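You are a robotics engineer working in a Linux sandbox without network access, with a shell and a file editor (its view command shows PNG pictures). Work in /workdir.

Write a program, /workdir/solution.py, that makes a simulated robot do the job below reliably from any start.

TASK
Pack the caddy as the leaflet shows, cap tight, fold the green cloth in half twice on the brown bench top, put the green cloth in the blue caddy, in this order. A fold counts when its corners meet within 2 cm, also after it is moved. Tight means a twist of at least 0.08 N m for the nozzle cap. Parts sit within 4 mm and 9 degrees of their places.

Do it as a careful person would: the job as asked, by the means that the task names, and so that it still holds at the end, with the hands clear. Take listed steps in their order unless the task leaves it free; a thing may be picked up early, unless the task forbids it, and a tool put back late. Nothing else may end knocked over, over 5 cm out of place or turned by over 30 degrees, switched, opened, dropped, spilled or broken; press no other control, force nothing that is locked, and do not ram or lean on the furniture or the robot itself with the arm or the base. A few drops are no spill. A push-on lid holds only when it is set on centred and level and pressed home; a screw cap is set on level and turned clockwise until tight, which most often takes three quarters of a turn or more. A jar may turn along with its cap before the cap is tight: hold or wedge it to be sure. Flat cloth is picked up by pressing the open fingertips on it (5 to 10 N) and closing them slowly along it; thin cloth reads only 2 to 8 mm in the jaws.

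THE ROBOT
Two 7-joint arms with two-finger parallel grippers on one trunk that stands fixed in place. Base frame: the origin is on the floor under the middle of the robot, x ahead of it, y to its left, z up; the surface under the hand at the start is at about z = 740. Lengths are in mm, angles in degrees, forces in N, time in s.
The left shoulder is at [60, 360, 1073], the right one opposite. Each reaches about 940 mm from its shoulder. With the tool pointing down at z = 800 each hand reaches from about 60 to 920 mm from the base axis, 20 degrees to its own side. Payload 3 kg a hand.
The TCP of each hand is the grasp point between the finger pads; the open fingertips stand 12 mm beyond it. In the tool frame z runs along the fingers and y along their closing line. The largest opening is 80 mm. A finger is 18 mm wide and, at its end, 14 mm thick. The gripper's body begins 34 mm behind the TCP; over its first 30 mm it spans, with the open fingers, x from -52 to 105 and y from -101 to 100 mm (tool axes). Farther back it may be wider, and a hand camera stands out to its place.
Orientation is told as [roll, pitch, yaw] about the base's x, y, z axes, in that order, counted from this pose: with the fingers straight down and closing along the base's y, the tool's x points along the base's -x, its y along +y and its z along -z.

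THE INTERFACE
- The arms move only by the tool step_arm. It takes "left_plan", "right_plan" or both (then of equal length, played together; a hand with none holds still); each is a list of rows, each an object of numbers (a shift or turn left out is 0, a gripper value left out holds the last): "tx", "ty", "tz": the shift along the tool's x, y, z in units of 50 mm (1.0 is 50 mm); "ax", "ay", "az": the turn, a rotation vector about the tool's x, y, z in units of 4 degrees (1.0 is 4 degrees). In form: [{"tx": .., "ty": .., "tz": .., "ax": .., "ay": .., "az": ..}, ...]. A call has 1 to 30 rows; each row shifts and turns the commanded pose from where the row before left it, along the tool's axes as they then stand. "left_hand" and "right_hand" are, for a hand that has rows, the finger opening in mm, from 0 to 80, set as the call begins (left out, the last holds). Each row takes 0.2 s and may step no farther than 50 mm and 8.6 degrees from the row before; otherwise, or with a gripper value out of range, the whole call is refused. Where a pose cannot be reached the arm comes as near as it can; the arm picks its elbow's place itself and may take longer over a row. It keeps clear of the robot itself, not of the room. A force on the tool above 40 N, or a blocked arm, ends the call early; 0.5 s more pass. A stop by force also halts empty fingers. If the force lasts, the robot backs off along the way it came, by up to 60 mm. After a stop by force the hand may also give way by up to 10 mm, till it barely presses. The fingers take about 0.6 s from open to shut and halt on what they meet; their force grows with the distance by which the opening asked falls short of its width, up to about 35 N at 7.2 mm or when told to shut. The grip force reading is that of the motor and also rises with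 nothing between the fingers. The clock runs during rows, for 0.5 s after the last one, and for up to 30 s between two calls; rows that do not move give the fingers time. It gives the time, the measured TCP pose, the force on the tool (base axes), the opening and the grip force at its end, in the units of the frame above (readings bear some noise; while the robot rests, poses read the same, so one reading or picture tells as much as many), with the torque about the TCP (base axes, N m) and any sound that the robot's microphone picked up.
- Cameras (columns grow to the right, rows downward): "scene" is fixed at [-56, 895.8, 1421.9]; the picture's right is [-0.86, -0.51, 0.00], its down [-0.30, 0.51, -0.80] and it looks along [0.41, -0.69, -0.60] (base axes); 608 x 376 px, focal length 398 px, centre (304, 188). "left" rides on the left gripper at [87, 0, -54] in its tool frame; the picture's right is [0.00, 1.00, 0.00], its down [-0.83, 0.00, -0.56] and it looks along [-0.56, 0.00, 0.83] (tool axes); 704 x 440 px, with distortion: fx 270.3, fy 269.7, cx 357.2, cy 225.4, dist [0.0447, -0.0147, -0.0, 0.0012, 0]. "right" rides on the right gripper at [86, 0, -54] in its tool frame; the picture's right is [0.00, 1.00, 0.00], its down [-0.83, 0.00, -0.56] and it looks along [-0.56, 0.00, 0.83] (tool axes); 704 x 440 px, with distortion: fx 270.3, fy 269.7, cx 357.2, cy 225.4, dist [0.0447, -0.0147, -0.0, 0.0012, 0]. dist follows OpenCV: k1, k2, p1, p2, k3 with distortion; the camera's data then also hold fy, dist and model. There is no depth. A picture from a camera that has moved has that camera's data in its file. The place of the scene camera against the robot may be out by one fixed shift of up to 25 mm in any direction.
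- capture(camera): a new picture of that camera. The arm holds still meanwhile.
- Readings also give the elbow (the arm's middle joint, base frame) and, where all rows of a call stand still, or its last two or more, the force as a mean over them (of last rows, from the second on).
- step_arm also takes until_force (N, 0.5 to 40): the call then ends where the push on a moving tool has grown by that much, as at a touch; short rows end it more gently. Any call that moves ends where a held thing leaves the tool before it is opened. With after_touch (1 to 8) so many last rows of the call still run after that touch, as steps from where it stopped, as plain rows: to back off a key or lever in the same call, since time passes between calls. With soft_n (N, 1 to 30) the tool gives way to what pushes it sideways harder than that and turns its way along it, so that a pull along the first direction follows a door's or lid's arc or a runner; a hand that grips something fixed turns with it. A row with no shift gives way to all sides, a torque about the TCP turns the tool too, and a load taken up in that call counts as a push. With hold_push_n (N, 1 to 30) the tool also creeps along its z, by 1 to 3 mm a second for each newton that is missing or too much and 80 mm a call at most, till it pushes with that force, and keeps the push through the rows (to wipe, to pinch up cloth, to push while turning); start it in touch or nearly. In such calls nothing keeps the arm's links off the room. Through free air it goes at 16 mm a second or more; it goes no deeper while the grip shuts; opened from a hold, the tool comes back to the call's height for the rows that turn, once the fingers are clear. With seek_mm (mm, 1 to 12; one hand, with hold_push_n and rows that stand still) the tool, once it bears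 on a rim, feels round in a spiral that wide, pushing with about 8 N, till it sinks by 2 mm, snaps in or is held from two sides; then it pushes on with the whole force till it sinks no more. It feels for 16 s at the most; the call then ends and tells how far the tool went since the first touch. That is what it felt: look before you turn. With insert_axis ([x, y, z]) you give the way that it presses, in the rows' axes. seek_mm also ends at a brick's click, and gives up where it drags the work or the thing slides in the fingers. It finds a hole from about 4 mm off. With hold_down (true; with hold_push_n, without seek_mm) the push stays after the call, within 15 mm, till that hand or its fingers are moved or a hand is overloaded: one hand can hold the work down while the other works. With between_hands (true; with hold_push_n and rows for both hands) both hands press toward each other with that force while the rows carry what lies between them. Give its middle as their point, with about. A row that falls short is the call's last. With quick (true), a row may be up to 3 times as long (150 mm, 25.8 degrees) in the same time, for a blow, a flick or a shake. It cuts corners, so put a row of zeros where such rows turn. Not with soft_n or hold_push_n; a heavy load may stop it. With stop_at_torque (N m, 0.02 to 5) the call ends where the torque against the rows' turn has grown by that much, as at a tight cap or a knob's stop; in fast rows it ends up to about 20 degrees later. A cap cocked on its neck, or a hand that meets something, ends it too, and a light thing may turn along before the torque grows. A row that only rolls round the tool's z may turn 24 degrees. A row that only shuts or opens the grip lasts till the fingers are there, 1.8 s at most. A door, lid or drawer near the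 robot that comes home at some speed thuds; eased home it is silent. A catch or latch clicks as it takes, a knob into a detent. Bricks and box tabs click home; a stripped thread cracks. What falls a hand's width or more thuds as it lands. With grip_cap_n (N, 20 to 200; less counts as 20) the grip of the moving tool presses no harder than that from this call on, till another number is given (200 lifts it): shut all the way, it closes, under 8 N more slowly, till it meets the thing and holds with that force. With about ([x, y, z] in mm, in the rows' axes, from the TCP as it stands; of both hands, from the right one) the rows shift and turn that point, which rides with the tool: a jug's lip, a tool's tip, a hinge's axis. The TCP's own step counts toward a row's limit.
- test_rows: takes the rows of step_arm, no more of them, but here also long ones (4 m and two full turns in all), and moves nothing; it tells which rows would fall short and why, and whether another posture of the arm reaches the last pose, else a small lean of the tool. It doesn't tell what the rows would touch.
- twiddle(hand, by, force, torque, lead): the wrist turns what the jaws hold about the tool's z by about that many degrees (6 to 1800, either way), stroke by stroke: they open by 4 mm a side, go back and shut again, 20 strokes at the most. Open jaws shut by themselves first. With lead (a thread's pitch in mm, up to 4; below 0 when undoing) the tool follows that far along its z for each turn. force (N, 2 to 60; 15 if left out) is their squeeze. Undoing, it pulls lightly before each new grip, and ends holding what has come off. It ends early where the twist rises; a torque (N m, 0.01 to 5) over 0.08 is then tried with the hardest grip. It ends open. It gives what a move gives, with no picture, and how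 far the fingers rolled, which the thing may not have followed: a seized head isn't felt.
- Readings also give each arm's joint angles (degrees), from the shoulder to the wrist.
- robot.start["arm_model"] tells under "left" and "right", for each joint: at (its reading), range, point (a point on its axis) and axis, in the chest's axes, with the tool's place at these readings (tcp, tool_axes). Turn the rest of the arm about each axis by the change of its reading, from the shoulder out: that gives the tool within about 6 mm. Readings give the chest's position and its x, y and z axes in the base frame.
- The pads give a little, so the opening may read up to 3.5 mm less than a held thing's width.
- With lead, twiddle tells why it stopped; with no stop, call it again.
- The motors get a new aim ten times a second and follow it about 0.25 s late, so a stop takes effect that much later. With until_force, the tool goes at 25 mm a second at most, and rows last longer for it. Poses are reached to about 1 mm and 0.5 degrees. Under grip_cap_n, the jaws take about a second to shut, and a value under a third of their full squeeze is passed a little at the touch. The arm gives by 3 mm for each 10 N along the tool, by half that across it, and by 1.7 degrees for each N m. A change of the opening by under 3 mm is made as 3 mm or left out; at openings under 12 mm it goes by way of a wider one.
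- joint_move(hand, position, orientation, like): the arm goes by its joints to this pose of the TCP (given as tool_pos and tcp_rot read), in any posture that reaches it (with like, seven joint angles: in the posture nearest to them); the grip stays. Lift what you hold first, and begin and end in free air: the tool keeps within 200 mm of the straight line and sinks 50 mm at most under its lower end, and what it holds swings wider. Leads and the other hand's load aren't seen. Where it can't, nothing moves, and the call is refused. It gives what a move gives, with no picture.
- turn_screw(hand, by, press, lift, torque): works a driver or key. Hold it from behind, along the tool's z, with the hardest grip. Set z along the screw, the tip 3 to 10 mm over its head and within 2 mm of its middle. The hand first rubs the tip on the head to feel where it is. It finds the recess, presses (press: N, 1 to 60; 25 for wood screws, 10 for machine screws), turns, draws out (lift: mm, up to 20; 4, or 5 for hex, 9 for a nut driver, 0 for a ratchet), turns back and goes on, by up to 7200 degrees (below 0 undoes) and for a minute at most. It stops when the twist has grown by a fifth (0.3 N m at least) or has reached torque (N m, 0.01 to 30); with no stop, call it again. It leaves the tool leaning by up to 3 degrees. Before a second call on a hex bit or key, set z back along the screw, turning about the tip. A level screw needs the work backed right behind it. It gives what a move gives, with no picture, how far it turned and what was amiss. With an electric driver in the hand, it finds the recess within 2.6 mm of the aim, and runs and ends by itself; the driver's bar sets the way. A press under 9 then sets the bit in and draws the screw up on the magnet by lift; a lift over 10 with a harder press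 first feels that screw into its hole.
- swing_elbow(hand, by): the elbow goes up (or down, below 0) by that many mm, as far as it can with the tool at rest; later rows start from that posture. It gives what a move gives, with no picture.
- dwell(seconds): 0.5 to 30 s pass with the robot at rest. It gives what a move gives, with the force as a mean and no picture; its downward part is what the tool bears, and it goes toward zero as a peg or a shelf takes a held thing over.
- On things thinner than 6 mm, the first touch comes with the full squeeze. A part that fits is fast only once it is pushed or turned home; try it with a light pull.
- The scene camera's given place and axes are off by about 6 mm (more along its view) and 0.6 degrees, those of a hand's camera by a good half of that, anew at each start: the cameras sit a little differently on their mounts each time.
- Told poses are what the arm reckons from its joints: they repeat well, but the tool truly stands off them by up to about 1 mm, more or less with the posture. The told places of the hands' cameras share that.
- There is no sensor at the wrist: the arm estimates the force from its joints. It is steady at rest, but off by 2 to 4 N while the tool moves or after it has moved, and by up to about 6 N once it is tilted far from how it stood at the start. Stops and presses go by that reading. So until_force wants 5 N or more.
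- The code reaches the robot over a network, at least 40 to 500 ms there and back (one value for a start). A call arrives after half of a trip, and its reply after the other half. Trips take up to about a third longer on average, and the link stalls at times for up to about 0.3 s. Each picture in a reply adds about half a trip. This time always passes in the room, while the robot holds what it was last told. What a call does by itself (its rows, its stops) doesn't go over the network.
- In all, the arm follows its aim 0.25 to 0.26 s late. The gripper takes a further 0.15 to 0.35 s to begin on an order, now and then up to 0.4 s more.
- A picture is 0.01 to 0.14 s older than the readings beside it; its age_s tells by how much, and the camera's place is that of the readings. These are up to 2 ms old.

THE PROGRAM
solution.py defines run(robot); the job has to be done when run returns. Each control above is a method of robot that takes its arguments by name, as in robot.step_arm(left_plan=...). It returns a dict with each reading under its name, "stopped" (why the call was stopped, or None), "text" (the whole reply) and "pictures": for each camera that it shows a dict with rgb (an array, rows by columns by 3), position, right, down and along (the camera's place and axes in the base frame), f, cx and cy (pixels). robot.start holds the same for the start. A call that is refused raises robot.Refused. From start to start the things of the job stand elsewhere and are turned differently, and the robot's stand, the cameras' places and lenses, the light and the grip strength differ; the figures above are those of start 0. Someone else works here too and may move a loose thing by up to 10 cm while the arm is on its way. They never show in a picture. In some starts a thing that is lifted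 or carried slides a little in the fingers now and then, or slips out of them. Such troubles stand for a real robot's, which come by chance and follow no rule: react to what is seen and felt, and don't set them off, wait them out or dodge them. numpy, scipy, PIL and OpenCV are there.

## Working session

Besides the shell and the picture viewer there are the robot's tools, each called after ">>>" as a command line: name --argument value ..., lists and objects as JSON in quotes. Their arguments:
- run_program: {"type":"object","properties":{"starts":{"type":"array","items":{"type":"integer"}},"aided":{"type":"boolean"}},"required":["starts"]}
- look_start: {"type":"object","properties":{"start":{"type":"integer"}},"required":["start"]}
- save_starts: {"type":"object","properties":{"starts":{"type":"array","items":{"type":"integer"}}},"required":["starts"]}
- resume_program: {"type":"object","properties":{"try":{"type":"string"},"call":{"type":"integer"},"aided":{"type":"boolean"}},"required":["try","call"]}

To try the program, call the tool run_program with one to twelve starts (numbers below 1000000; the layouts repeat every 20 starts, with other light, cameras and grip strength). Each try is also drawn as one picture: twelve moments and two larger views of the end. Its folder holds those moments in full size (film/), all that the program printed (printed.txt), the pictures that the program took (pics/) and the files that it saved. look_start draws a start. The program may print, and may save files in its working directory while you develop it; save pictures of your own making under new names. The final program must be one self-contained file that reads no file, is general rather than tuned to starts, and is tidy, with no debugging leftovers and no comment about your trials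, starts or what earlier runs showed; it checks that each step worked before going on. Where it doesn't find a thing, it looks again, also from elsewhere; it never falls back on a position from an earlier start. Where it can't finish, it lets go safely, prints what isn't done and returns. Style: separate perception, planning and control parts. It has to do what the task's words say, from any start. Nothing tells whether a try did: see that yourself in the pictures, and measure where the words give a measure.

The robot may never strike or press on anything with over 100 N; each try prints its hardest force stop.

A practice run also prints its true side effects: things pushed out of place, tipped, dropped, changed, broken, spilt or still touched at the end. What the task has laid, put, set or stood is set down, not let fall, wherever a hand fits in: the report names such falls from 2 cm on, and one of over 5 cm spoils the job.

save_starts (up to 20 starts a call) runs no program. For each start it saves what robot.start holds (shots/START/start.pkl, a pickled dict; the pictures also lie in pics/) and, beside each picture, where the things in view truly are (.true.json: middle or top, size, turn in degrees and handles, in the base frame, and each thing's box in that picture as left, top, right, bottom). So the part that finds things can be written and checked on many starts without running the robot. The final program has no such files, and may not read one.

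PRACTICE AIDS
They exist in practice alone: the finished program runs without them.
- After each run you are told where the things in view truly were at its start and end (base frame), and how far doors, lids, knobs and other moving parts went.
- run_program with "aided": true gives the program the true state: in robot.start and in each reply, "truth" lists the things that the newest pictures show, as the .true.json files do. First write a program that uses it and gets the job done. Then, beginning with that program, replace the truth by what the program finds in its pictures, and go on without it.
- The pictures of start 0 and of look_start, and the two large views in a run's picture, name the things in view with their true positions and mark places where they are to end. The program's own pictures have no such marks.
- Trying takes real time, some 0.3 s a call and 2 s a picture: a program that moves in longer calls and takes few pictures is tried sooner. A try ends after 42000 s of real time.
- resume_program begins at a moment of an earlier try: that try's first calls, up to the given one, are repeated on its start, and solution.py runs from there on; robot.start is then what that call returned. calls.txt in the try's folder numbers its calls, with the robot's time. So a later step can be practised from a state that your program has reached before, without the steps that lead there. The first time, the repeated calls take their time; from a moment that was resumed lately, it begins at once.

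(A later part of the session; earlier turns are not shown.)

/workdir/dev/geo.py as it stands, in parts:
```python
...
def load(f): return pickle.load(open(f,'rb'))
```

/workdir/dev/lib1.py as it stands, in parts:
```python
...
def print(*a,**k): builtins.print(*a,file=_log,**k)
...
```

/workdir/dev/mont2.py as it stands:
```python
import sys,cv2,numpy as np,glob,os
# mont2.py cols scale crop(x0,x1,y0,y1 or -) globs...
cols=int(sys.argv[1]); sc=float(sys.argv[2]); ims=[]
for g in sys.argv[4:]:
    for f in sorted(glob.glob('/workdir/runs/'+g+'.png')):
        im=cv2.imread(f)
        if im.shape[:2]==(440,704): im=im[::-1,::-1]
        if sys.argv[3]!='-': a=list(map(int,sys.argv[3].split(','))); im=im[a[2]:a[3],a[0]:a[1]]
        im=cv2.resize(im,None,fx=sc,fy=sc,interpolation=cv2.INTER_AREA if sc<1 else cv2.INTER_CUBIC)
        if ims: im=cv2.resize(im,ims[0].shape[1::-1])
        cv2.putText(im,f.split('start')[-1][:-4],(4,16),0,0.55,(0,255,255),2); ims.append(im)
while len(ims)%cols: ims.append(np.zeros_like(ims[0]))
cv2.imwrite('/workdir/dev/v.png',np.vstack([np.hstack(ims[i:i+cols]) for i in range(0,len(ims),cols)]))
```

>>> run_program --starts '[5,49,81,7,34,20,65,112,149,184]' --aided true

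```text
start 5: the program ran to its end; ended at 134 s after 63 calls; force stops 0; side effects: none; picture: runs/032_start5/film.png
truly, at the start (base frame, mm): square bottle middle [686.0, -365.0, 795.0], turned -167.0 degrees; round brush middle [553.0, -370.0, 808.0], turned -90.0 degrees; flat pencil middle [507.0, -370.0, 806.0], turned -90.0 degrees; clamp pad middle [735.0, -253.0, 770.0], turned 56.0 degrees; clamp pad middle [360.0, -320.0, 770.0], turned -119.0 degrees; nozzle cap middle [609.0, -365.0, 755.0], turned -21.0 degrees; green cloth middle [602.0, 249.0, 741.0], its own corners [[359.0, 354.0, 741.0], [446.0, 45.0, 741.0], [835.0, 148.0, 741.0], [748.0, 458.0, 741.0]], 100% lying open; brown bench top top [695.0, 35.0, 740.0], turned -90.0 degrees; blue caddy top [520.0, -125.0, 746.0], turned -90.0 degrees; blue caddy middle [520.0, -160.0, 761.0], turned -90.0 degrees; green rib middle [471.0, -472.0, 761.0], turned -90.0 degrees; black rib middle [466.0, -509.0, 761.0], turned -90.0 degrees; red rib middle [477.0, -546.0, 761.0], turned -90.0 degrees; blue rib middle [469.0, -583.0, 761.0], turned -90.0 degrees; tip block middle [663.0, -490.0, 760.0], turned -90.0 degrees; white rib middle [464.0, -620.0, 761.0], turned -90.0 degrees
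truly, at the end (base frame, mm): square bottle middle [686.0, -365.0, 795.0], turned -167.0 degrees; round brush middle [553.0, -370.0, 808.0], turned -90.0 degrees; flat pencil middle [507.0, -370.0, 806.0], turned -90.0 degrees; clamp pad middle [735.0, -253.0, 770.0], turned 56.0 degrees; clamp pad middle [360.0, -320.0, 770.0], turned -119.0 degrees; nozzle cap middle [609.0, -365.0, 755.0], turned -21.0 degrees; green cloth middle [520.0, -97.0, 753.0], its own corners [[440.0, -25.0, 761.0], [434.0, -20.0, 754.0], [417.0, -32.0, 748.0], [419.0, -30.0, 747.0]], 27% lying open; brown bench top top [695.0, 35.0, 740.0], turned -90.0 degrees; blue caddy top [520.0, -125.0, 746.0], turned -90.0 degrees; blue caddy middle [520.0, -160.0, 761.0], turned -90.0 degrees; green rib middle [471.0, -472.0, 761.0], turned -90.0 degrees; black rib middle [466.0, -509.0, 761.0], turned -90.0 degrees; tip block middle [663.0, -490.0, 760.0], turned -90.0 degrees; red rib middle [477.0, -546.0, 761.0], turned -90.0 degrees; blue rib middle [469.0, -583.0, 761.0], turned -90.0 degrees; leaflet middle [913.0, -180.0, 873.0], turned -94.0 degrees

start 49: the program ran to its end; ended at 130 s after 61 calls; force stops 0; side effects: wk cloth is still touched; picture: runs/032_start49/film.png
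truly, at the start (base frame, mm): square bottle middle [748.0, -346.0, 795.0], turned 155.0 degrees; round brush middle [553.0, -420.0, 808.0], turned -90.0 degrees; flat pencil middle [507.0, -420.0, 806.0], turned -90.0 degrees; clamp pad middle [674.0, -438.0, 770.0], turned 41.0 degrees; clamp pad middle [361.0, -397.0, 770.0], turned 22.0 degrees; nozzle cap middle [616.0, -399.0, 755.0], turned -90.0 degrees; green cloth middle [574.0, 139.0, 741.0], its own corners [[383.0, 322.0, 741.0], [356.0, 2.0, 741.0], [757.0, -37.0, 741.0], [784.0, 284.0, 741.0]], 100% lying open; brown bench top top [695.0, -15.0, 740.0], turned -90.0 degrees; blue caddy top [520.0, -175.0, 746.0], turned -90.0 degrees; blue caddy middle [520.0, -210.0, 761.0], turned -90.0 degrees; green rib middle [471.0, -522.0, 761.0], turned -90.0 degrees; black rib middle [466.0, -559.0, 761.0], turned -90.0 degrees; red rib middle [477.0, -596.0, 761.0], turned -90.0 degrees; tip block middle [663.0, -540.0, 760.0], turned -90.0 degrees; blue rib middle [469.0, -633.0, 761.0], turned -90.0 degrees; white rib middle [464.0, -670.0, 761.0], turned -90.0 degrees
truly, at the end (base frame, mm): square bottle middle [748.0, -346.0, 795.0], turned 155.0 degrees; round brush middle [553.0, -420.0, 808.0], turned -90.0 degrees; flat pencil middle [507.0, -420.0, 806.0], turned -90.0 degrees; clamp pad middle [674.0, -438.0, 770.0], turned 41.0 degrees; clamp pad middle [361.0, -397.0, 770.0], turned 22.0 degrees; nozzle cap middle [616.0, -399.0, 755.0], turned -90.0 degrees; green cloth middle [520.0, -149.0, 758.0], its own corners [[471.0, -85.0, 801.0], [470.0, -78.0, 803.0], [468.0, -78.0, 794.0], [467.0, -78.0, 790.0]], 21% lying open; brown bench top top [695.0, -15.0, 740.0], turned -90.0 degrees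; blue caddy top [520.0, -175.0, 746.0], turned -90.0 degrees; blue caddy middle [520.0, -210.0, 761.0], turned -90.0 degrees; green rib middle [471.0, -522.0, 761.0], turned -90.0 degrees; black rib middle [466.0, -559.0, 761.0], turned -90.0 degrees; tip block middle [663.0, -540.0, 760.0], turned -90.0 degrees; red rib middle [477.0, -596.0, 761.0], turned -90.0 degrees; blue rib middle [469.0, -633.0, 761.0], turned -90.0 degrees

start 81: the program ran to its end; ended at 143 s after 61 calls; force stops 0; side effects: wk cloth is still touched; picture: runs/032_start81/film.png
truly, at the start (base frame, mm): square bottle middle [778.0, -301.0, 795.0], turned -111.0 degrees; round brush middle [603.0, -320.0, 808.0], turned -90.0 degrees; flat pencil middle [557.0, -320.0, 806.0], turned -90.0 degrees; clamp pad middle [699.0, -323.0, 770.0], turned 32.0 degrees; clamp pad middle [458.0, -361.0, 770.0], turned -160.0 degrees; nozzle cap middle [801.0, -199.0, 755.0], turned -70.0 degrees; green cloth middle [635.0, 307.0, 741.0], its own corners [[418.0, 459.0, 741.0], [441.0, 138.0, 741.0], [843.0, 162.0, 741.0], [820.0, 483.0, 741.0]], 100% lying open; brown bench top top [745.0, 85.0, 740.0], turned -90.0 degrees; blue caddy top [570.0, -75.0, 746.0], turned -90.0 degrees; blue caddy middle [570.0, -110.0, 761.0], turned -90.0 degrees; green rib middle [521.0, -422.0, 761.0], turned -90.0 degrees; black rib middle [516.0, -459.0, 761.0], turned -90.0 degrees; red rib middle [527.0, -496.0, 761.0], turned -90.0 degrees; blue rib middle [519.0, -533.0, 761.0], turned -90.0 degrees; tip block middle [713.0, -440.0, 760.0], turned -90.0 degrees; white rib middle [514.0, -570.0, 761.0], turned -90.0 degrees
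truly, at the end (base frame, mm): square bottle middle [778.0, -301.0, 795.0], turned -111.0 degrees; round brush middle [603.0, -320.0, 808.0], turned -90.0 degrees; flat pencil middle [557.0, -320.0, 806.0], turned -90.0 degrees; clamp pad middle [699.0, -323.0, 770.0], turned 32.0 degrees; clamp pad middle [458.0, -361.0, 770.0], turned -160.0 degrees; nozzle cap middle [801.0, -199.0, 755.0], turned -70.0 degrees; green cloth middle [571.0, -49.0, 756.0], its own corners [[522.0, 19.0, 797.0], [519.0, 22.0, 799.0], [516.0, 17.0, 796.0], [516.0, 16.0, 792.0]], 21% lying open; brown bench top top [745.0, 85.0, 740.0], turned -90.0 degrees; blue caddy top [578.0, -81.0, 746.0], turned -93.0 degrees; blue caddy middle [577.0, -116.0, 761.0], turned -93.0 degrees; green rib middle [521.0, -422.0, 761.0], turned -90.0 degrees; black rib middle [516.0, -459.0, 761.0], turned -90.0 degrees; tip block middle [713.0, -440.0, 760.0], turned -90.0 degrees; red rib middle [527.0, -496.0, 761.0], turned -90.0 degrees; blue rib middle [519.0, -533.0, 761.0], turned -90.0 degrees; leaflet middle [957.0, -87.0, 873.0], turned -91.0 degrees

start 7: the program crashed; ended at 53 s after 19 calls; force stops 0; side effects: none; picture: runs/032_start7/film.png
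truly, at the start (base frame, mm): square bottle middle [681.0, -424.0, 795.0], turned -179.0 degrees; round brush middle [503.0, -420.0, 808.0], turned -90.0 degrees; flat pencil middle [457.0, -420.0, 806.0], turned -90.0 degrees; clamp pad middle [312.0, -386.0, 770.0], turned -76.0 degrees; clamp pad middle [664.0, -269.0, 770.0], turned 138.0 degrees; nozzle cap middle [662.0, -332.0, 755.0], turned -161.0 degrees; green cloth middle [566.0, 160.0, 741.0], its own corners [[352.0, 316.0, 741.0], [369.0, -5.0, 741.0], [771.0, 11.0, 741.0], [755.0, 332.0, 741.0]], 100% lying open; brown bench top top [645.0, -15.0, 740.0], turned -90.0 degrees; blue caddy top [470.0, -175.0, 746.0], turned -90.0 degrees; blue caddy middle [470.0, -210.0, 761.0], turned -90.0 degrees; green rib middle [421.0, -522.0, 761.0], turned -90.0 degrees; black rib middle [416.0, -559.0, 761.0], turned -90.0 degrees; red rib middle [427.0, -596.0, 761.0], turned -90.0 degrees; tip block middle [613.0, -540.0, 760.0], turned -90.0 degrees; blue rib middle [419.0, -633.0, 761.0], turned -90.0 degrees; root block middle [628.0, -615.0, 757.0], turned -90.0 degrees
truly, at the end (base frame, mm): square bottle middle [681.0, -424.0, 795.0], turned -179.0 degrees; round brush middle [503.0, -420.0, 808.0], turned -90.0 degrees; flat pencil middle [457.0, -420.0, 806.0], turned -90.0 degrees; clamp pad middle [312.0, -386.0, 770.0], turned -76.0 degrees; clamp pad middle [664.0, -269.0, 770.0], turned 138.0 degrees; nozzle cap middle [662.0, -332.0, 755.0], turned -161.0 degrees; green cloth middle [472.0, 165.0, 742.0], its own corners [[270.0, 93.0, 725.0], [274.0, 88.0, 732.0], [671.0, 88.0, 743.0], [665.0, 93.0, 741.0]], 52% lying open; brown bench top top [645.0, -15.0, 740.0], turned -90.0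 degrees; blue caddy top [470.0, -175.0, 746.0], turned -90.0 degrees; blue caddy middle [470.0, -210.0, 761.0], turned -90.0 degrees; upright c-clamp middle [620.0, 498.0, 793.0], turned -90.0 degrees; clamp screw middle [637.0, 498.0, 831.0], turned -90.0 degrees; leaflet middle [850.0, -230.0, 873.0], turned -89.0 degrees; upright c-clamp middle [620.0, 573.0, 793.0], turned -90.0 degrees
Traceback (most recent call last):
  File "solution.py", line 398, in run
    w=clamp3(b,*([E,K][::side]),edge,'c',lambda p,R,h:fold_way(p,R,h,pull,L)); hem=b.cmd[hk][0][0]-own()[i[:2],0].mean(); ins=SG[hk]*(b.cmd[hk][0][1]-own()[i[:2],1].mean()); print('hem',hem,'ins',ins)
  File "solution.py", line 345, in clamp3
    for h in ('right','left'): enter(b,h,w[h],q[h])
                                              ~^^^
TypeError: 'NoneType' object is not subscriptable

start 34: the program ran to its end; ended at 135 s after 63 calls; force stops 0; side effects: none; picture: runs/032_start34/film.png
truly, at the start (base frame, mm): square bottle middle [821.0, -322.0, 795.0], turned -71.0 degrees; round brush middle [653.0, -370.0, 808.0], turned -90.0 degrees; flat pencil middle [607.0, -370.0, 806.0], turned -90.0 degrees; clamp pad middle [641.0, -408.0, 770.0], turned 3.0 degrees; clamp pad middle [469.0, -349.0, 770.0], turned 117.0 degrees; nozzle cap middle [748.0, -378.0, 755.0], turned -21.0 degrees; green cloth middle [668.0, 198.0, 741.0], its own corners [[478.0, 382.0, 741.0], [449.0, 62.0, 741.0], [850.0, 22.0, 741.0], [879.0, 342.0, 741.0]], 100% lying open; brown bench top top [795.0, 35.0, 740.0], turned -90.0 degrees; blue caddy top [620.0, -125.0, 746.0], turned -90.0 degrees; blue caddy middle [620.0, -160.0, 761.0], turned -90.0 degrees; green rib middle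 [571.0, -472.0, 761.0], turned -90.0 degrees; black rib middle [566.0, -509.0, 761.0], turned -90.0 degrees; red rib middle [577.0, -546.0, 761.0], turned -90.0 degrees; blue rib middle [569.0, -583.0, 761.0], turned -90.0 degrees; white rib middle [564.0, -620.0, 761.0], turned -90.0 degrees; tip block middle [763.0, -490.0, 760.0], turned -90.0 degrees
truly, at the end (base frame, mm): square bottle middle [821.0, -322.0, 795.0], turned -71.0 degrees; clamp pad middle [469.0, -349.0, 770.0], turned 117.0 degrees; nozzle cap middle [748.0, -378.0, 755.0], turned -21.0 degrees; green cloth middle [621.0, -99.0, 751.0], its own corners [[524.0, -19.0, 755.0], [528.0, -21.0, 759.0], [538.0, -26.0, 761.0], [526.0, -24.0, 747.0]], 27% lying open; brown bench top top [795.0, 35.0, 740.0], turned -90.0 degrees; blue caddy top [620.0, -125.0, 746.0], turned -90.0 degrees; blue caddy middle [620.0, -160.0, 761.0], turned -90.0 degrees; black rib middle [566.0, -509.0, 761.0], turned -90.0 degrees; tip block middle [763.0, -490.0, 760.0], turned -90.0 degrees; red rib middle [577.0, -546.0, 761.0], turned -90.0 degrees; leaflet middle [986.0, -183.0, 873.0], turned -86.0 degrees; blue rib middle [569.0, -583.0, 761.0], turned -90.0 degrees; root block middle [778.0, -565.0, 757.0], turned -90.0 degrees

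start 20: the program ran to its end; ended at 44 s after 17 calls; force stops 0; side effects: wk cloth is still touched; picture: runs/032_start20/film.png
truly, at the start (base frame, mm): square bottle middle [741.0, -323.0, 795.0], turned -169.0 degrees; round brush middle [453.0, -270.0, 808.0], turned -90.0 degrees; flat pencil middle [407.0, -270.0, 806.0], turned -90.0 degrees; clamp pad middle [301.0, -324.0, 770.0], turned -11.0 degrees; clamp pad middle [604.0, -280.0, 770.0], turned -74.0 degrees; nozzle cap middle [601.0, -163.0, 755.0], turned -84.0 degrees; green cloth middle [484.0, 323.0, 741.0], its own corners [[299.0, 512.0, 741.0], [262.0, 192.0, 741.0], [662.0, 142.0, 741.0], [698.0, 462.0, 741.0]], 100% lying open; brown bench top top [595.0, 135.0, 740.0], turned -90.0 degrees; blue caddy top [420.0, -25.0, 746.0], turned -90.0 degrees; tip block middle [563.0, -390.0, 760.0], turned -90.0 degrees; leaflet middle [793.0, -24.0, 873.0], turned -90.0 degrees; root block middle [578.0, -465.0, 757.0], turned -90.0 degrees; blue caddy middle [420.0, -60.0, 761.0], turned -90.0 degrees; hinge bracket middle [548.0, -520.0, 754.0], turned -90.0 degrees; green rib middle [371.0, -372.0, 761.0], turned -90.0 degrees; black rib middle [366.0, -409.0, 761.0], turned -90.0 degrees
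truly, at the end (base frame, mm): square bottle middle [741.0, -323.0, 795.0], turned -169.0 degrees; round brush middle [453.0, -270.0, 808.0], turned -90.0 degrees; flat pencil middle [407.0, -270.0, 806.0], turned -90.0 degrees; clamp pad middle [301.0, -324.0, 770.0], turned -11.0 degrees; clamp pad middle [604.0, -280.0, 770.0], turned -74.0 degrees; nozzle cap middle [601.0, -163.0, 755.0], turned -84.0 degrees; green cloth middle [469.0, 324.0, 742.0], its own corners [[483.0, 517.0, 743.0], [299.0, 254.0, 741.0], [304.0, 245.0, 741.0], [484.0, 508.0, 741.0]], 53% lying open; brown bench top top [595.0, 135.0, 740.0], turned -90.0 degrees; clamp screw middle [587.0, 648.0, 831.0], turned -90.0 degrees; upright c-clamp middle [570.0, 648.0, 793.0], turned -90.0 degrees; star knob middle [455.0, 680.0, 750.0], turned -90.0 degrees; upright c-clamp middle [570.0, 723.0, 793.0], turned -90.0 degrees; iron weight middle [355.0, 675.0, 770.0], turned -90.0 degrees; star knob middle [455.0, 755.0, 750.0], turned -90.0 degrees; hold-down bar middle [495.0, 843.0, 748.0], turned -90.0 degrees; blue caddy middle [420.0, -60.0, 761.0], turned -90.0 degrees

start 65: the program ran to its end; ended at 8 s after 6 calls; force stops 0; side effects: none; picture: runs/032_start65/film.png
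truly, at the start (base frame, mm): square bottle middle [686.0, -365.0, 795.0], turned -167.0 degrees; round brush middle [553.0, -370.0, 808.0], turned -90.0 degrees; flat pencil middle [507.0, -370.0, 806.0], turned -90.0 degrees; clamp pad middle [735.0, -253.0, 770.0], turned 56.0 degrees; clamp pad middle [360.0, -320.0, 770.0], turned -119.0 degrees; nozzle cap middle [609.0, -365.0, 755.0], turned -21.0 degrees; green cloth middle [602.0, 249.0, 741.0], its own corners [[359.0, 354.0, 741.0], [446.0, 45.0, 741.0], [835.0, 148.0, 741.0], [748.0, 458.0, 741.0]], 100% lying open; brown bench top top [695.0, 35.0, 740.0], turned -90.0 degrees; blue caddy top [520.0, -125.0, 746.0], turned -90.0 degrees; blue caddy middle [520.0, -160.0, 761.0], turned -90.0 degrees; green rib middle [471.0, -472.0, 761.0], turned -90.0 degrees; black rib middle [466.0, -509.0, 761.0], turned -90.0 degrees; red rib middle [477.0, -546.0, 761.0], turned -90.0 degrees; tip block middle [663.0, -490.0, 760.0], turned -90.0 degrees; blue rib middle [469.0, -583.0, 761.0], turned -90.0 degrees; root block middle [678.0, -565.0, 757.0], turned -90.0 degrees
truly, at the end (base frame, mm): square bottle middle [686.0, -365.0, 795.0], turned -167.0 degrees; clamp pad middle [735.0, -253.0, 770.0], turned 56.0 degrees; clamp pad middle [360.0, -320.0, 770.0], turned -119.0 degrees; green cloth middle [602.0, 249.0, 741.0], its own corners [[359.0, 354.0, 741.0], [446.0, 45.0, 741.0], [835.0, 148.0, 741.0], [748.0, 458.0, 741.0]], 100% lying open; brown bench top top [695.0, 35.0, 740.0], turned -90.0 degrees; blue caddy top [520.0, -125.0, 746.0], turned -90.0 degrees; upright c-clamp middle [670.0, 548.0, 793.0], turned -90.0 degrees; clamp screw middle [687.0, 548.0, 831.0], turned -90.0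 degrees; star knob middle [555.0, 580.0, 750.0], turned -90.0 degrees; iron weight middle [455.0, 575.0, 770.0], turned -90.0 degrees; upright c-clamp middle [670.0, 623.0, 793.0], turned -90.0 degrees; clamp screw middle [687.0, 623.0, 831.0], turned -90.0 degrees; star knob middle [555.0, 655.0, 750.0], turned -90.0 degrees; locating dowel middle [411.0, 670.0, 765.0], turned -90.0 degrees; blue caddy middle [520.0, -160.0, 761.0], turned -90.0 degrees; leaflet middle [913.0, -180.0, 873.0], turned -94.0 degrees

start 112: the program crashed; ended at 89 s after 38 calls; force stops 0; side effects: none; picture: runs/032_start112/film.png
truly, at the start (base frame, mm): square bottle middle [652.0, -299.0, 795.0], turned 121.0 degrees; round brush middle [503.0, -320.0, 808.0], turned -90.0 degrees; flat pencil middle [457.0, -320.0, 806.0], turned -90.0 degrees; clamp pad middle [412.0, -320.0, 775.0], turned -90.0 degrees; clamp pad middle [367.0, -320.0, 775.0], turned -90.0 degrees; nozzle cap middle [657.0, -205.0, 755.0], turned -156.0 degrees; green cloth middle [537.0, 325.0, 741.0], its own corners [[353.0, 515.0, 741.0], [314.0, 196.0, 741.0], [713.0, 143.0, 741.0], [752.0, 462.0, 741.0]], 100% lying open; brown bench top top [645.0, 85.0, 740.0], turned -90.0 degrees; blue caddy top [470.0, -75.0, 746.0], turned -90.0 degrees; blue caddy middle [470.0, -110.0, 761.0], turned -90.0 degrees; green rib middle [421.0, -422.0, 761.0], turned -90.0 degrees; black rib middle [416.0, -459.0, 761.0], turned -90.0 degrees; tip block middle [613.0, -440.0, 760.0], turned -90.0 degrees; red rib middle [427.0, -496.0, 761.0], turned -90.0 degrees; leaflet middle [849.0, -78.0, 873.0], turned -92.0 degrees; blue rib middle [419.0, -533.0, 761.0], turned -90.0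 degrees
truly, at the end (base frame, mm): round brush middle [503.0, -320.0, 808.0], turned -90.0 degrees; flat pencil middle [457.0, -320.0, 806.0], turned -90.0 degrees; clamp pad middle [412.0, -320.0, 775.0], turned -90.0 degrees; clamp pad middle [367.0, -320.0, 775.0], turned -90.0 degrees; green cloth middle [502.0, 329.0, 745.0], its own corners [[571.0, 439.0, 743.0], [558.0, 433.0, 747.0], [556.0, 426.0, 747.0], [566.0, 432.0, 741.0]], 27% lying open; brown bench top top [645.0, 85.0, 740.0], turned -90.0 degrees; blue caddy top [470.0, -75.0, 746.0], turned -90.0 degrees; clamp screw middle [637.0, 598.0, 831.0], turned -90.0 degrees; clamp screw middle [637.0, 673.0, 831.0], turned -90.0 degrees; upright c-clamp middle [620.0, 598.0, 793.0], turned -90.0 degrees; star knob middle [505.0, 630.0, 750.0], turned -90.0 degrees; iron weight middle [405.0, 625.0, 770.0], turned -90.0 degrees; upright c-clamp middle [620.0, 673.0, 793.0], turned -90.0 degrees; star knob middle [505.0, 705.0, 750.0], turned -90.0 degrees; blue caddy middle [470.0, -110.0, 761.0], turned -90.0 degrees
Traceback (most recent call last):
  File "solution.py", line 414, in run
    h=spin(b,s,P(edge-OV+100,yl-80,0),T,ang(u),3); see(b,'e',[h])
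  File "solution.py", line 317, in spin
    enter(b,h,[(P(s[0],s[1],820),tool(y0)),(P(s[0],s[1],764),tool(y0))]+way(756))
    ~~~~~^^^^^^^^^^^^^^^^^^^^^^^^^^^^^^^^^^^^^^^^^^^^^^^^^^^^^^^^^^^^^^^^^^^^^^^^
  File "solution.py", line 298, in enter
    r=b.arm[h].best_posture(way) or b.arm[h].best_posture(way[:1]); q=r[0][1]; print('plan',h,round(r[0][0],1),q.round().astype(int),'->',r[0][2][1][-1].round().astype(int))
                                                                      ~^^^
IndexError: list index out of range

start 149: the program ran to its end; ended at 79 s after 37 calls; force stops 0; side effects: none; picture: runs/032_start149/film.png
truly, at the start (base frame, mm): square bottle middle [748.0, -346.0, 795.0], turned 155.0 degrees; round brush middle [553.0, -420.0, 808.0], turned -90.0 degrees; flat pencil middle [507.0, -420.0, 806.0], turned -90.0 degrees; clamp pad middle [674.0, -438.0, 770.0], turned 41.0 degrees; clamp pad middle [361.0, -397.0, 770.0], turned 22.0 degrees; nozzle cap middle [616.0, -399.0, 755.0], turned -90.0 degrees; green cloth middle [574.0, 139.0, 741.0], its own corners [[383.0, 322.0, 741.0], [356.0, 2.0, 741.0], [757.0, -37.0, 741.0], [784.0, 284.0, 741.0]], 100% lying open; brown bench top top [695.0, -15.0, 740.0], turned -90.0 degrees; blue caddy top [520.0, -175.0, 746.0], turned -90.0 degrees; white rib middle [464.0, -670.0, 761.0], turned -90.0 degrees; yellow rib middle [474.0, -707.0, 761.0], turned -90.0 degrees; blue rib middle [469.0, -633.0, 761.0], turned -90.0 degrees; red rib middle [477.0, -596.0, 761.0], turned -90.0 degrees; black rib middle [466.0, -559.0, 761.0], turned -90.0 degrees; green rib middle [471.0, -522.0, 761.0], turned -90.0 degrees; main spar middle [395.0, -950.0, 758.0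], turned -90.0 degrees
truly, at the end (base frame, mm): square bottle middle [748.0, -346.0, 795.0], turned 155.0 degrees; round brush middle [553.0, -420.0, 808.0], turned -90.0 degrees; flat pencil middle [507.0, -420.0, 806.0], turned -90.0 degrees; clamp pad middle [674.0, -438.0, 770.0], turned 41.0 degrees; clamp pad middle [361.0, -397.0, 770.0], turned 22.0 degrees; nozzle cap middle [616.0, -399.0, 755.0], turned -90.0 degrees; green cloth middle [588.0, 221.0, 745.0], its own corners [[585.0, 117.0, 749.0], [647.0, 122.0, 742.0], [651.0, 128.0, 741.0], [574.0, 124.0, 748.0]], 25% lying open; brown bench top top [695.0, -15.0, 740.0], turned -90.0 degrees; blue caddy top [520.0, -175.0, 746.0], turned -90.0 degrees; iron weight middle [455.0, 525.0, 770.0], turned -90.0 degrees; blue caddy middle [520.0, -210.0, 761.0], turned -90.0 degrees

start 184: the program ran to its end; ended at 7 s after 6 calls; force stops 0; side effects: none; picture: runs/032_start184/film.png
truly, at the start (base frame, mm): square bottle middle [689.0, -250.0, 795.0], turned 81.0 degrees; round brush middle [503.0, -370.0, 808.0], turned -90.0 degrees; flat pencil middle [457.0, -370.0, 806.0], turned -90.0 degrees; clamp pad middle [427.0, -416.0, 770.0], turned -167.0 degrees; clamp pad middle [551.0, -407.0, 770.0], turned -173.0 degrees; nozzle cap middle [646.0, -338.0, 755.0], turned 26.0 degrees; green cloth middle [557.0, 244.0, 741.0], its own corners [[375.0, 436.0, 741.0], [333.0, 118.0, 741.0], [731.0, 60.0, 741.0], [774.0, 379.0, 741.0]], 100% lying open; brown bench top top [645.0, 35.0, 740.0], turned -90.0 degrees; blue caddy top [470.0, -125.0, 746.0], turned -90.0 degrees; tip block middle [613.0, -490.0, 760.0], turned -90.0 degrees; blue caddy middle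 [470.0, -160.0, 761.0], turned -90.0 degrees; green rib middle [421.0, -472.0, 761.0], turned -90.0 degrees; root block middle [628.0, -565.0, 757.0], turned -90.0 degrees; black rib middle [416.0, -509.0, 761.0], turned -90.0 degrees; red rib middle [427.0, -546.0, 761.0], turned -90.0 degrees; leaflet middle [861.0, -191.0, 873.0], turned -92.0 degrees
truly, at the end (base frame, mm): square bottle middle [689.0, -250.0, 795.0], turned 81.0 degrees; round brush middle [503.0, -370.0, 808.0], turned -90.0 degrees; flat pencil middle [457.0, -370.0, 806.0], turned -90.0 degrees; clamp pad middle [427.0, -416.0, 770.0], turned -167.0 degrees; clamp pad middle [551.0, -407.0, 770.0], turned -173.0 degrees; nozzle cap middle [646.0, -338.0, 755.0], turned 26.0 degrees; green cloth middle [557.0, 244.0, 741.0], its own corners [[375.0, 436.0, 741.0], [333.0, 118.0, 741.0], [731.0, 60.0, 741.0], [774.0, 379.0, 741.0]], 100% lying open; brown bench top top [645.0, 35.0, 740.0], turned -90.0 degrees; blue caddy top [470.0, -125.0, 746.0], turned -90.0 degrees; clamp screw middle [637.0, 548.0, 831.0], turned -90.0 degrees; upright c-clamp middle [620.0, 548.0, 793.0], turned -90.0 degrees; star knob middle [505.0, 580.0, 750.0], turned -90.0 degrees; clamp screw middle [637.0, 623.0, 831.0], turned -90.0 degrees; upright c-clamp middle [620.0, 623.0, 793.0], turned -90.0 degrees; iron weight middle [405.0, 575.0, 770.0], turned -90.0 degrees; star knob middle [505.0, 655.0, 750.0], turned -90.0 degrees
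```

```bash
cd /workdir; for s in 5 49 81 7 34 20 65 112 149 184; do echo == $s; grep -E 'FOLD|EDGE|CLAMP|hem|STOP.*40|TXT|PINCH|^spread|FINAL|REFUSED' runs/032_start$s/log.txt | cut -c1-190; done
```

```text
== 5
PINCH [2.8, 3.1]
FOLD1 [ 6. -4.  1.] [6. 0. 2.]
EDGE [-26.6  92.    0. ] [-16. 250.   0.] 250 [399.6  -3.    0. ] droop [725. 732.]
CLAMP [2.8, 2.8]
hem 11.0 ins 16.5
FOLD2 11.5 [[-2.0, -5.0, 5.0], [-3.0, -8.0, 4.0], [0.0, 0.0, 0.0], [5.0, 0.0, 2.0]]
EDGE [-29.4 180.    0. ] [-26.2 340.8   0. ] spread 14.0 droop [742. 741. 730. 731.]
CLAMP [4.5, 3.8]
spread 16.1
FINAL 27.3 [[-80.0, 100.0, 761.0], [-86.0, 105.0, 754.0], [-103.0, 93.0, 748.0], [-101.0, 95.0, 747.0]]
== 49
PINCH [2.7, 2.7]
FOLD1 [ 7. -6.  0.] [ 6. -1.  2.]
EDGE [-26.7  89.5   0. ] [-19. 247.   0.] 250 [399.7   2.    0. ] droop [724. 731.]
CLAMP [2.5, 2.6]
hem 9.5 ins 19.5
FOLD2 16.3 [[15.0, 0.0, 6.0], [13.0, -9.0, 4.0], [0.0, 0.0, 0.0], [6.0, -2.0, 1.0]]
EDGE [-30.9 180.    0. ] [-27.9 338.5   0. ] spread 15.3 droop [731. 729. 731. 733.]
CLAMP [4.2, 4.2]
spread 16.4
   TXT ["right hand out of reach, approached as far as the arm can: row 1 (row 1: the arm can't take that pose from this posture; short by 0.0 mm and 3.0 degrees)"]
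== 81
PINCH [2.7, 2.7]
FOLD1 [ 5. -3.  1.] [ 4. -2.  2.]
EDGE [-26.4 119.    0. ] [-16. 278.   0.] 280 [399.4  -0.5   0. ] droop [726. 732.]
CLAMP [2.7, 2.7]
hem 10.0 ins 16.0
FOLD2 9.7 [[6.0, -4.0, 5.0], [2.0, -9.0, 3.0], [0.0, 0.0, 0.0], [4.0, -4.0, 2.0]]
EDGE [-30. 122.   0.] [-25.4 279.    0. ] spread 11.2 droop [738. 738. 732. 733.]
CLAMP [4.3, 4.1]
spread 11.2
   TXT ["right hand out of reach, approached as far as the arm can: row 1 (row 1: the arm can't take that pose from this posture; short by 0.0 mm and 3.0 degrees)"]
== 7
PINCH [2.4, 2.8]
FOLD1 [ 6. -5.  1.] [ 5. -4.  2.]
EDGE [-26.2  90.5   0. ] [-17. 248.   0.] 250 [399.2   0.    0. ] droop [725. 732.]
== 34
PINCH [3.3, 4.1]
FOLD1 [-10.   6.   0.] [-6.  6.  2.]
EDGE [-27.6 268.    0. ] [-29.1  71.    0. ] 270 [319.6   2.    0. ] droop [729. 714.]
CLAMP [3.0, 3.3]
hem 2.0 ins 13.0
FOLD2 15.2 [[1.0, 8.0, 5.0], [-7.0, 3.0, 7.0], [0.0, 0.0, 0.0], [7.0, 6.0, 2.0]]
EDGE [-26. 104.   0.] [-26.7 263.8   0. ] spread 16.4 droop [732. 738. 742. 733.]
CLAMP [4.4, 4.4]
spread 12.7
FINAL 18.5 [[-96.0, 106.0, 755.0], [-92.0, 104.0, 759.0], [-82.0, 99.0, 761.0], [-94.0, 101.0, 747.0]]
== 20
PINCH [2.7, 2.7]
FOLD1 [-8.  5.  0.] [-7.  8.  2.]
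   TXT ['right hand out of reach, approached as far as the arm can: row 8 (row 8: the arm is stretched; short by 3.0 mm and 3.0 degrees)']
== 65
REFUSED it found no way there; nothing moved
REFUSED it found no way there; nothing moved
REFUSED it found no way there; nothing moved
== 112
PINCH [3.0, 2.5]
FOLD1 [-7.  4.  1.] [-7.  5.  2.]
EDGE [-27.5 408.    0. ] [-29.7 210.    0. ] 410 [319.5   2.5   0. ] droop [729. 720.]
CLAMP [2.9, 3.1]
hem 10.0 ins 16.5
FOLD2 20.2 [[-8.0, 1.0, 6.0], [-10.0, -6.0, 6.0], [0.0, 0.0, 0.0], [5.0, 7.0, 2.0]]
== 149
PINCH [2.7, 2.1]
FOLD1 [-6.  4.  1.] [-6.  5.  2.]
EDGE [-28. 141.   0.] [-22. 334.   0.] 340 [319.   0.   0.] droop [727. 728.]
CLAMP [2.5, 2.7]
hem 13.0 ins 16.0
FOLD2 77.4 [[-62.0, -5.0, 7.0], [-73.0, 2.0, 6.0], [0.0, 0.0, 0.0], [4.0, 6.0, -1.0]]
== 184
REFUSED it found no way there; nothing moved
REFUSED it found no way there; nothing moved
REFUSED it found no way there; nothing moved
```

```bash
cd /workdir
python3 dev/mont2.py 4 0.55 - '032_start5/[dfg][0123]*' '032_start34/g*'  '032_start149/d*'; grep -A12 'CLOTH g0' runs/032_start5/log.txt | cut -c1-200
```

```text
CLOTH g0 [[622, -42, 1012], [615, -39, 1014], [612, -51, 1019], [611, -51, 1015]] top 1019.0 open 0.08 outline [[584, -10], [614, -190], [632, -178], [606, -9]]
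t 125.3 (705) l [463.7, -55.2, 780.3] [0.4, 45.5, 90.1] e [-1.3 -3.6  2.3] F [-0.7, -22.6, 4.3] w 4.5 23.3 q [ 16  37  27 121  98  21  31]
t 125.3 (705) r [464.7, -171.5, 779.3] [-0.1, 32.9, -89.5] e [-0.3  2.9  1.3] F [-1.5, 18.2, 4.9] w 3.1 23.3 q [ 18  22   3 142  82  30  33]
CLOTH g1 [[473, -39, 793], [468, -35, 792], [464, -47, 798], [463, -47, 795]] top 798.0 open 0.22 outline [[465, -26], [464, -191], [627, -167], [602, -21]]
t 128.3 (741) r [465.7, -163.2, 780.1] [-0.4, 33.7, -89.2] e [ 0.7 11.2  2.1] F [-1.4, -1.8, 2.0] w 17.8 0.1 q [ 18  22   3 141  82  30  33]
t 129.8 (755) l [465.9, -44.0, 778.4] [0.3, 44.6, 90.3] e [ 2.2 11.2 -1.9] F [-2.7, -1.9, 3.7] w 18.5 0.2 q [ 16  36  26 122  98  20  31]
t 133.2 (769) l [480.8, -51.6, 899.8] [-0.2, 44.9, 90.0] e [ 0.8  0.  -0.2] F [-2.2, -2.0, 2.1] w 18.5 0.0 q [ 14  20  29 128  81  24  55]
t 133.2 (769) r [478.7, -186.7, 898.2] [0.5, 30.0, -91.0] e [ -1.3 -12.3  -1.8] F [-2.4, -0.7, 0.7] w 17.8 0.0 q [ 17   1   1 148  58  34  59]
CLOTH g2 [[440, -25, 761], [434, -20, 754], [417, -32, 748], [419, -30, 747]] top 777.0 open 0.27 outline [[417, -32], [418, -181], [624, -167], [604, -20]]
FINAL 27.3 [[-80.0, 100.0, 761.0], [-86.0, 105.0, 754.0], [-103.0, 93.0, 748.0], [-101.0, 95.0, 747.0]]
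```

View /workdir/dev/v.png

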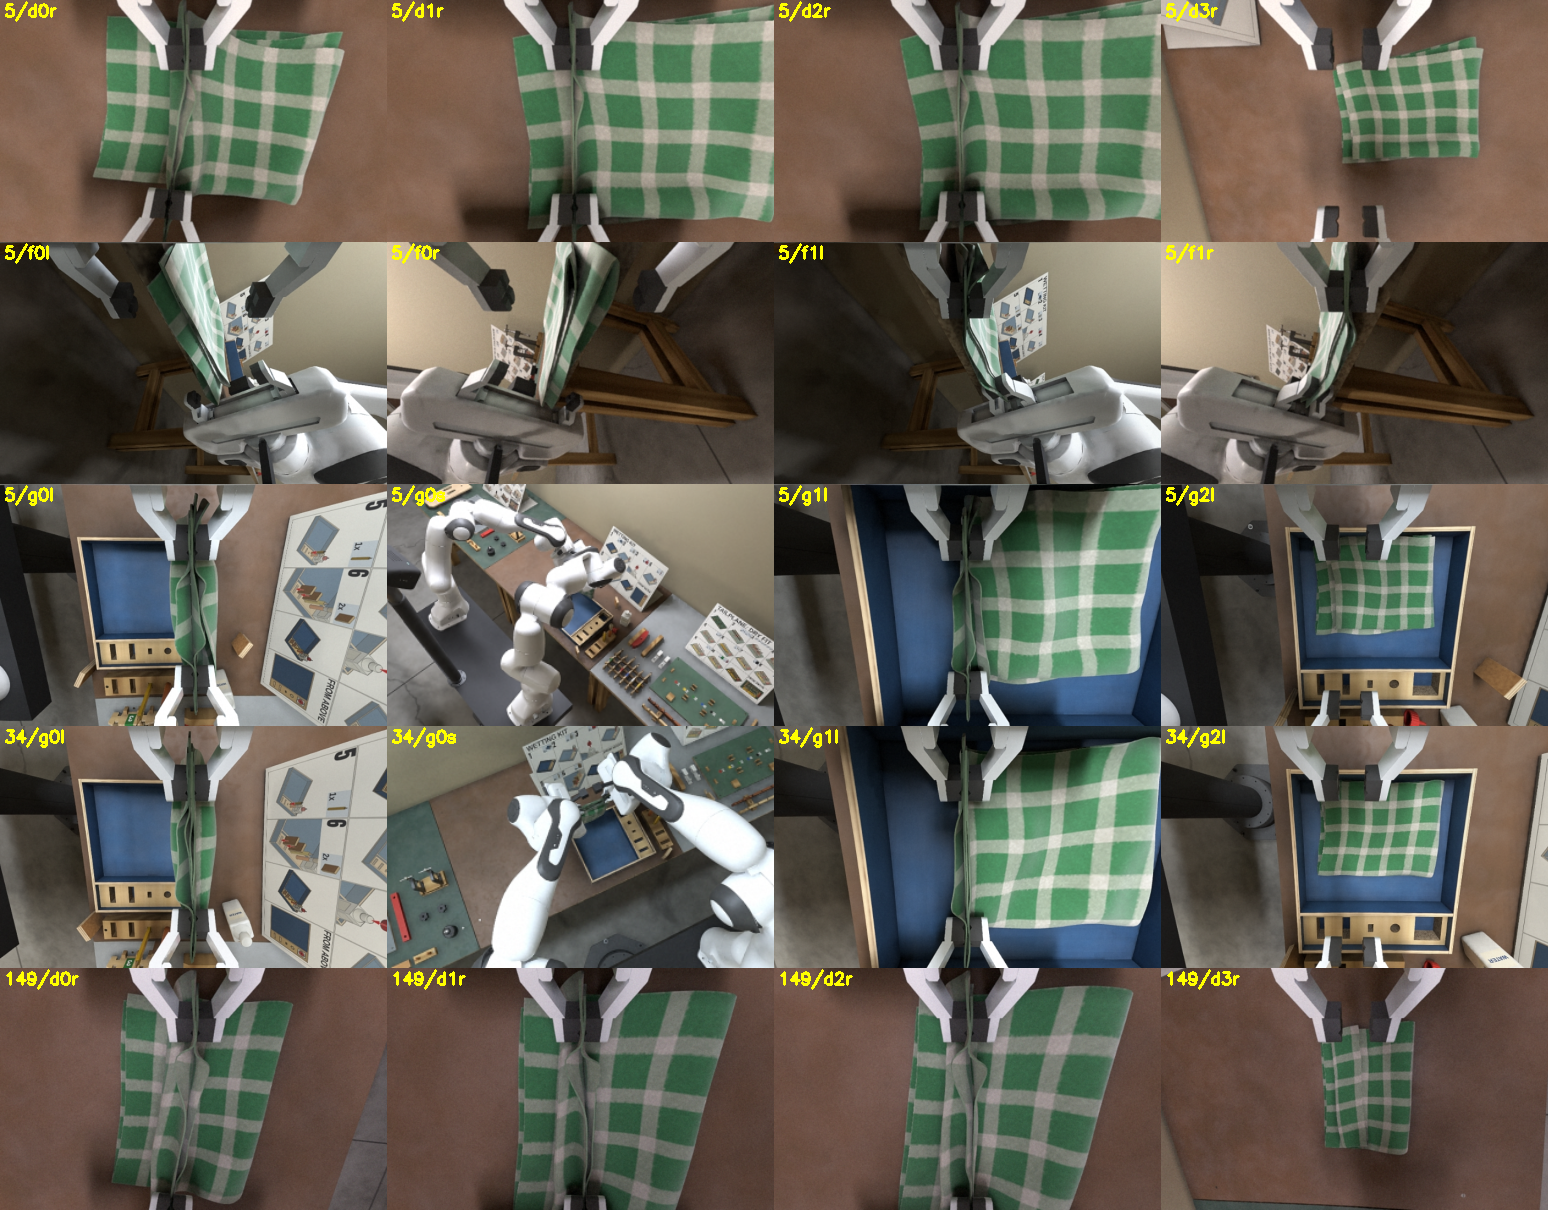

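```bash
cd /workdir
python3 - <<'E'
import pickle,json,numpy as np
for i in range(6):
    d=pickle.load(open('runs/002_start0/top%d.pkl'%i,'rb')); p=d['pic'] if 'pic' in d else d
    print(i,np.round(p['position']),np.round(p['along'],2), d.keys())
t=json.load(open('shots/0/pics/000_right.true.json'))
t=t['things'] if isinstance(t,dict) else t
for x in t:
    if any(k in x['name'] for k in ('bottle','brush','pencil','pad','cap','caddy','leaflet')): print({k:v for k,v in x.items() if k!='box'})
t=json.load(open('shots/0/pics/000_left.true.json'))
t=t['things'] if isinstance(t,dict) else t
for x in t: print(x['name'],x.get('middle',x.get('top')),x.get('size'))
E
python3 dev/mont2.py 2 1 - '002_start0/top[0-5]'
```

```text
0 [ 401. -160. 1039.] [ 0.07  0.01 -1.  ] dict_keys(['pic', 'truth', 'last'])
1 [ 352. -160.  968.] [ 0.07 -0.01 -1.  ] dict_keys(['pic', 'truth', 'last'])
2 [ 213. -219. 1002.] [ 0.56 -0.   -0.83] dict_keys(['pic', 'truth', 'last'])
3 [ 484. -219.  953.] [ 0.57 -0.   -0.82] dict_keys(['pic', 'truth', 'last'])
4 [ 482. -162.  882.] [ 0.57 -0.   -0.82] dict_keys(['pic', 'truth', 'last'])
5 [ 614. -323.  951.] [ 0.56  0.   -0.83] dict_keys(['pic', 'truth', 'last'])
{'name': 'square bottle', 'centre': [741.0, -323.0, 795.0], 'size': [44.0, 44.0, 110.0], 'yaw': -169.0, 'tilt': 0, 'foot_top_z': [740.0, 850.0]}
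{'name': 'round brush', 'centre': [453.0, -270.0, 808.0], 'size': [22.0, 22.0, 126.0], 'yaw': -90.0, 'tilt': 0, 'foot_top_z': [745.0, 871.0]}
{'name': 'flat pencil', 'centre': [407.0, -270.0, 806.0], 'size': [14.0, 8.0, 122.0], 'yaw': -90.0, 'tilt': 0, 'foot_top_z': [745.0, 867.0]}
{'name': 'clamp pad', 'centre': [301.0, -324.0, 770.0], 'size': [40.0, 12.0, 60.0], 'yaw': -11.0, 'tilt': 0, 'foot_top_z': [740.0, 800.0]}
{'name': 'clamp pad', 'centre': [604.0, -280.0, 770.0], 'size': [40.0, 12.0, 60.0], 'yaw': -74.0, 'tilt': 0, 'foot_top_z': [740.0, 800.0]}
{'name': 'nozzle cap', 'centre': [601.0, -163.0, 755.0], 'size': [30.0, 30.0, 40.0], 'yaw': -84.0, 'tilt': 90, 'foot_top_z': [740.0, 770.0]}
{'name': 'blue caddy', 'top': [420.0, -25.0, 746.0], 'size': [214.0, 250.0], 'yaw': -90.0}
{'name': 'blue caddy', 'centre': [420.0, -60.0, 761.0], 'size': [296.0, 262.0, 42.0], 'yaw': -90.0, 'tilt': 0, 'foot_top_z': [740.0, 782.0]}
{'name': 'leaflet', 'centre': [793.0, -24.0, 873.0], 'size': [420.0, 193.0, 265.0], 'yaw': -90.0, 'tilt': 0, 'foot_top_z': [740.0, 1005.0]}
square bottle None [44.0, 44.0, 110.0]
round brush None [22.0, 22.0, 126.0]
flat pencil None [14.0, 8.0, 122.0]
clamp pad None [40.0, 12.0, 60.0]
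clamp pad None [40.0, 12.0, 60.0]
nozzle cap None [30.0, 30.0, 40.0]
green cloth None None
brown bench top [595.0, 135.0, 740.0] [900.0, 680.0]
blue caddy [420.0, -25.0, 746.0] [214.0, 250.0]
tip block None [51.0, 137.0, 40.0]
root block None [20.0, 167.0, 34.0]
green rib None [6.0, 155.0, 34.0]
blue caddy None [296.0, 262.0, 42.0]
leaflet None [420.0, 193.0, 265.0]
black rib None [6.0, 144.0, 34.0]
hinge bracket None [18.0, 76.0, 28.0]
```

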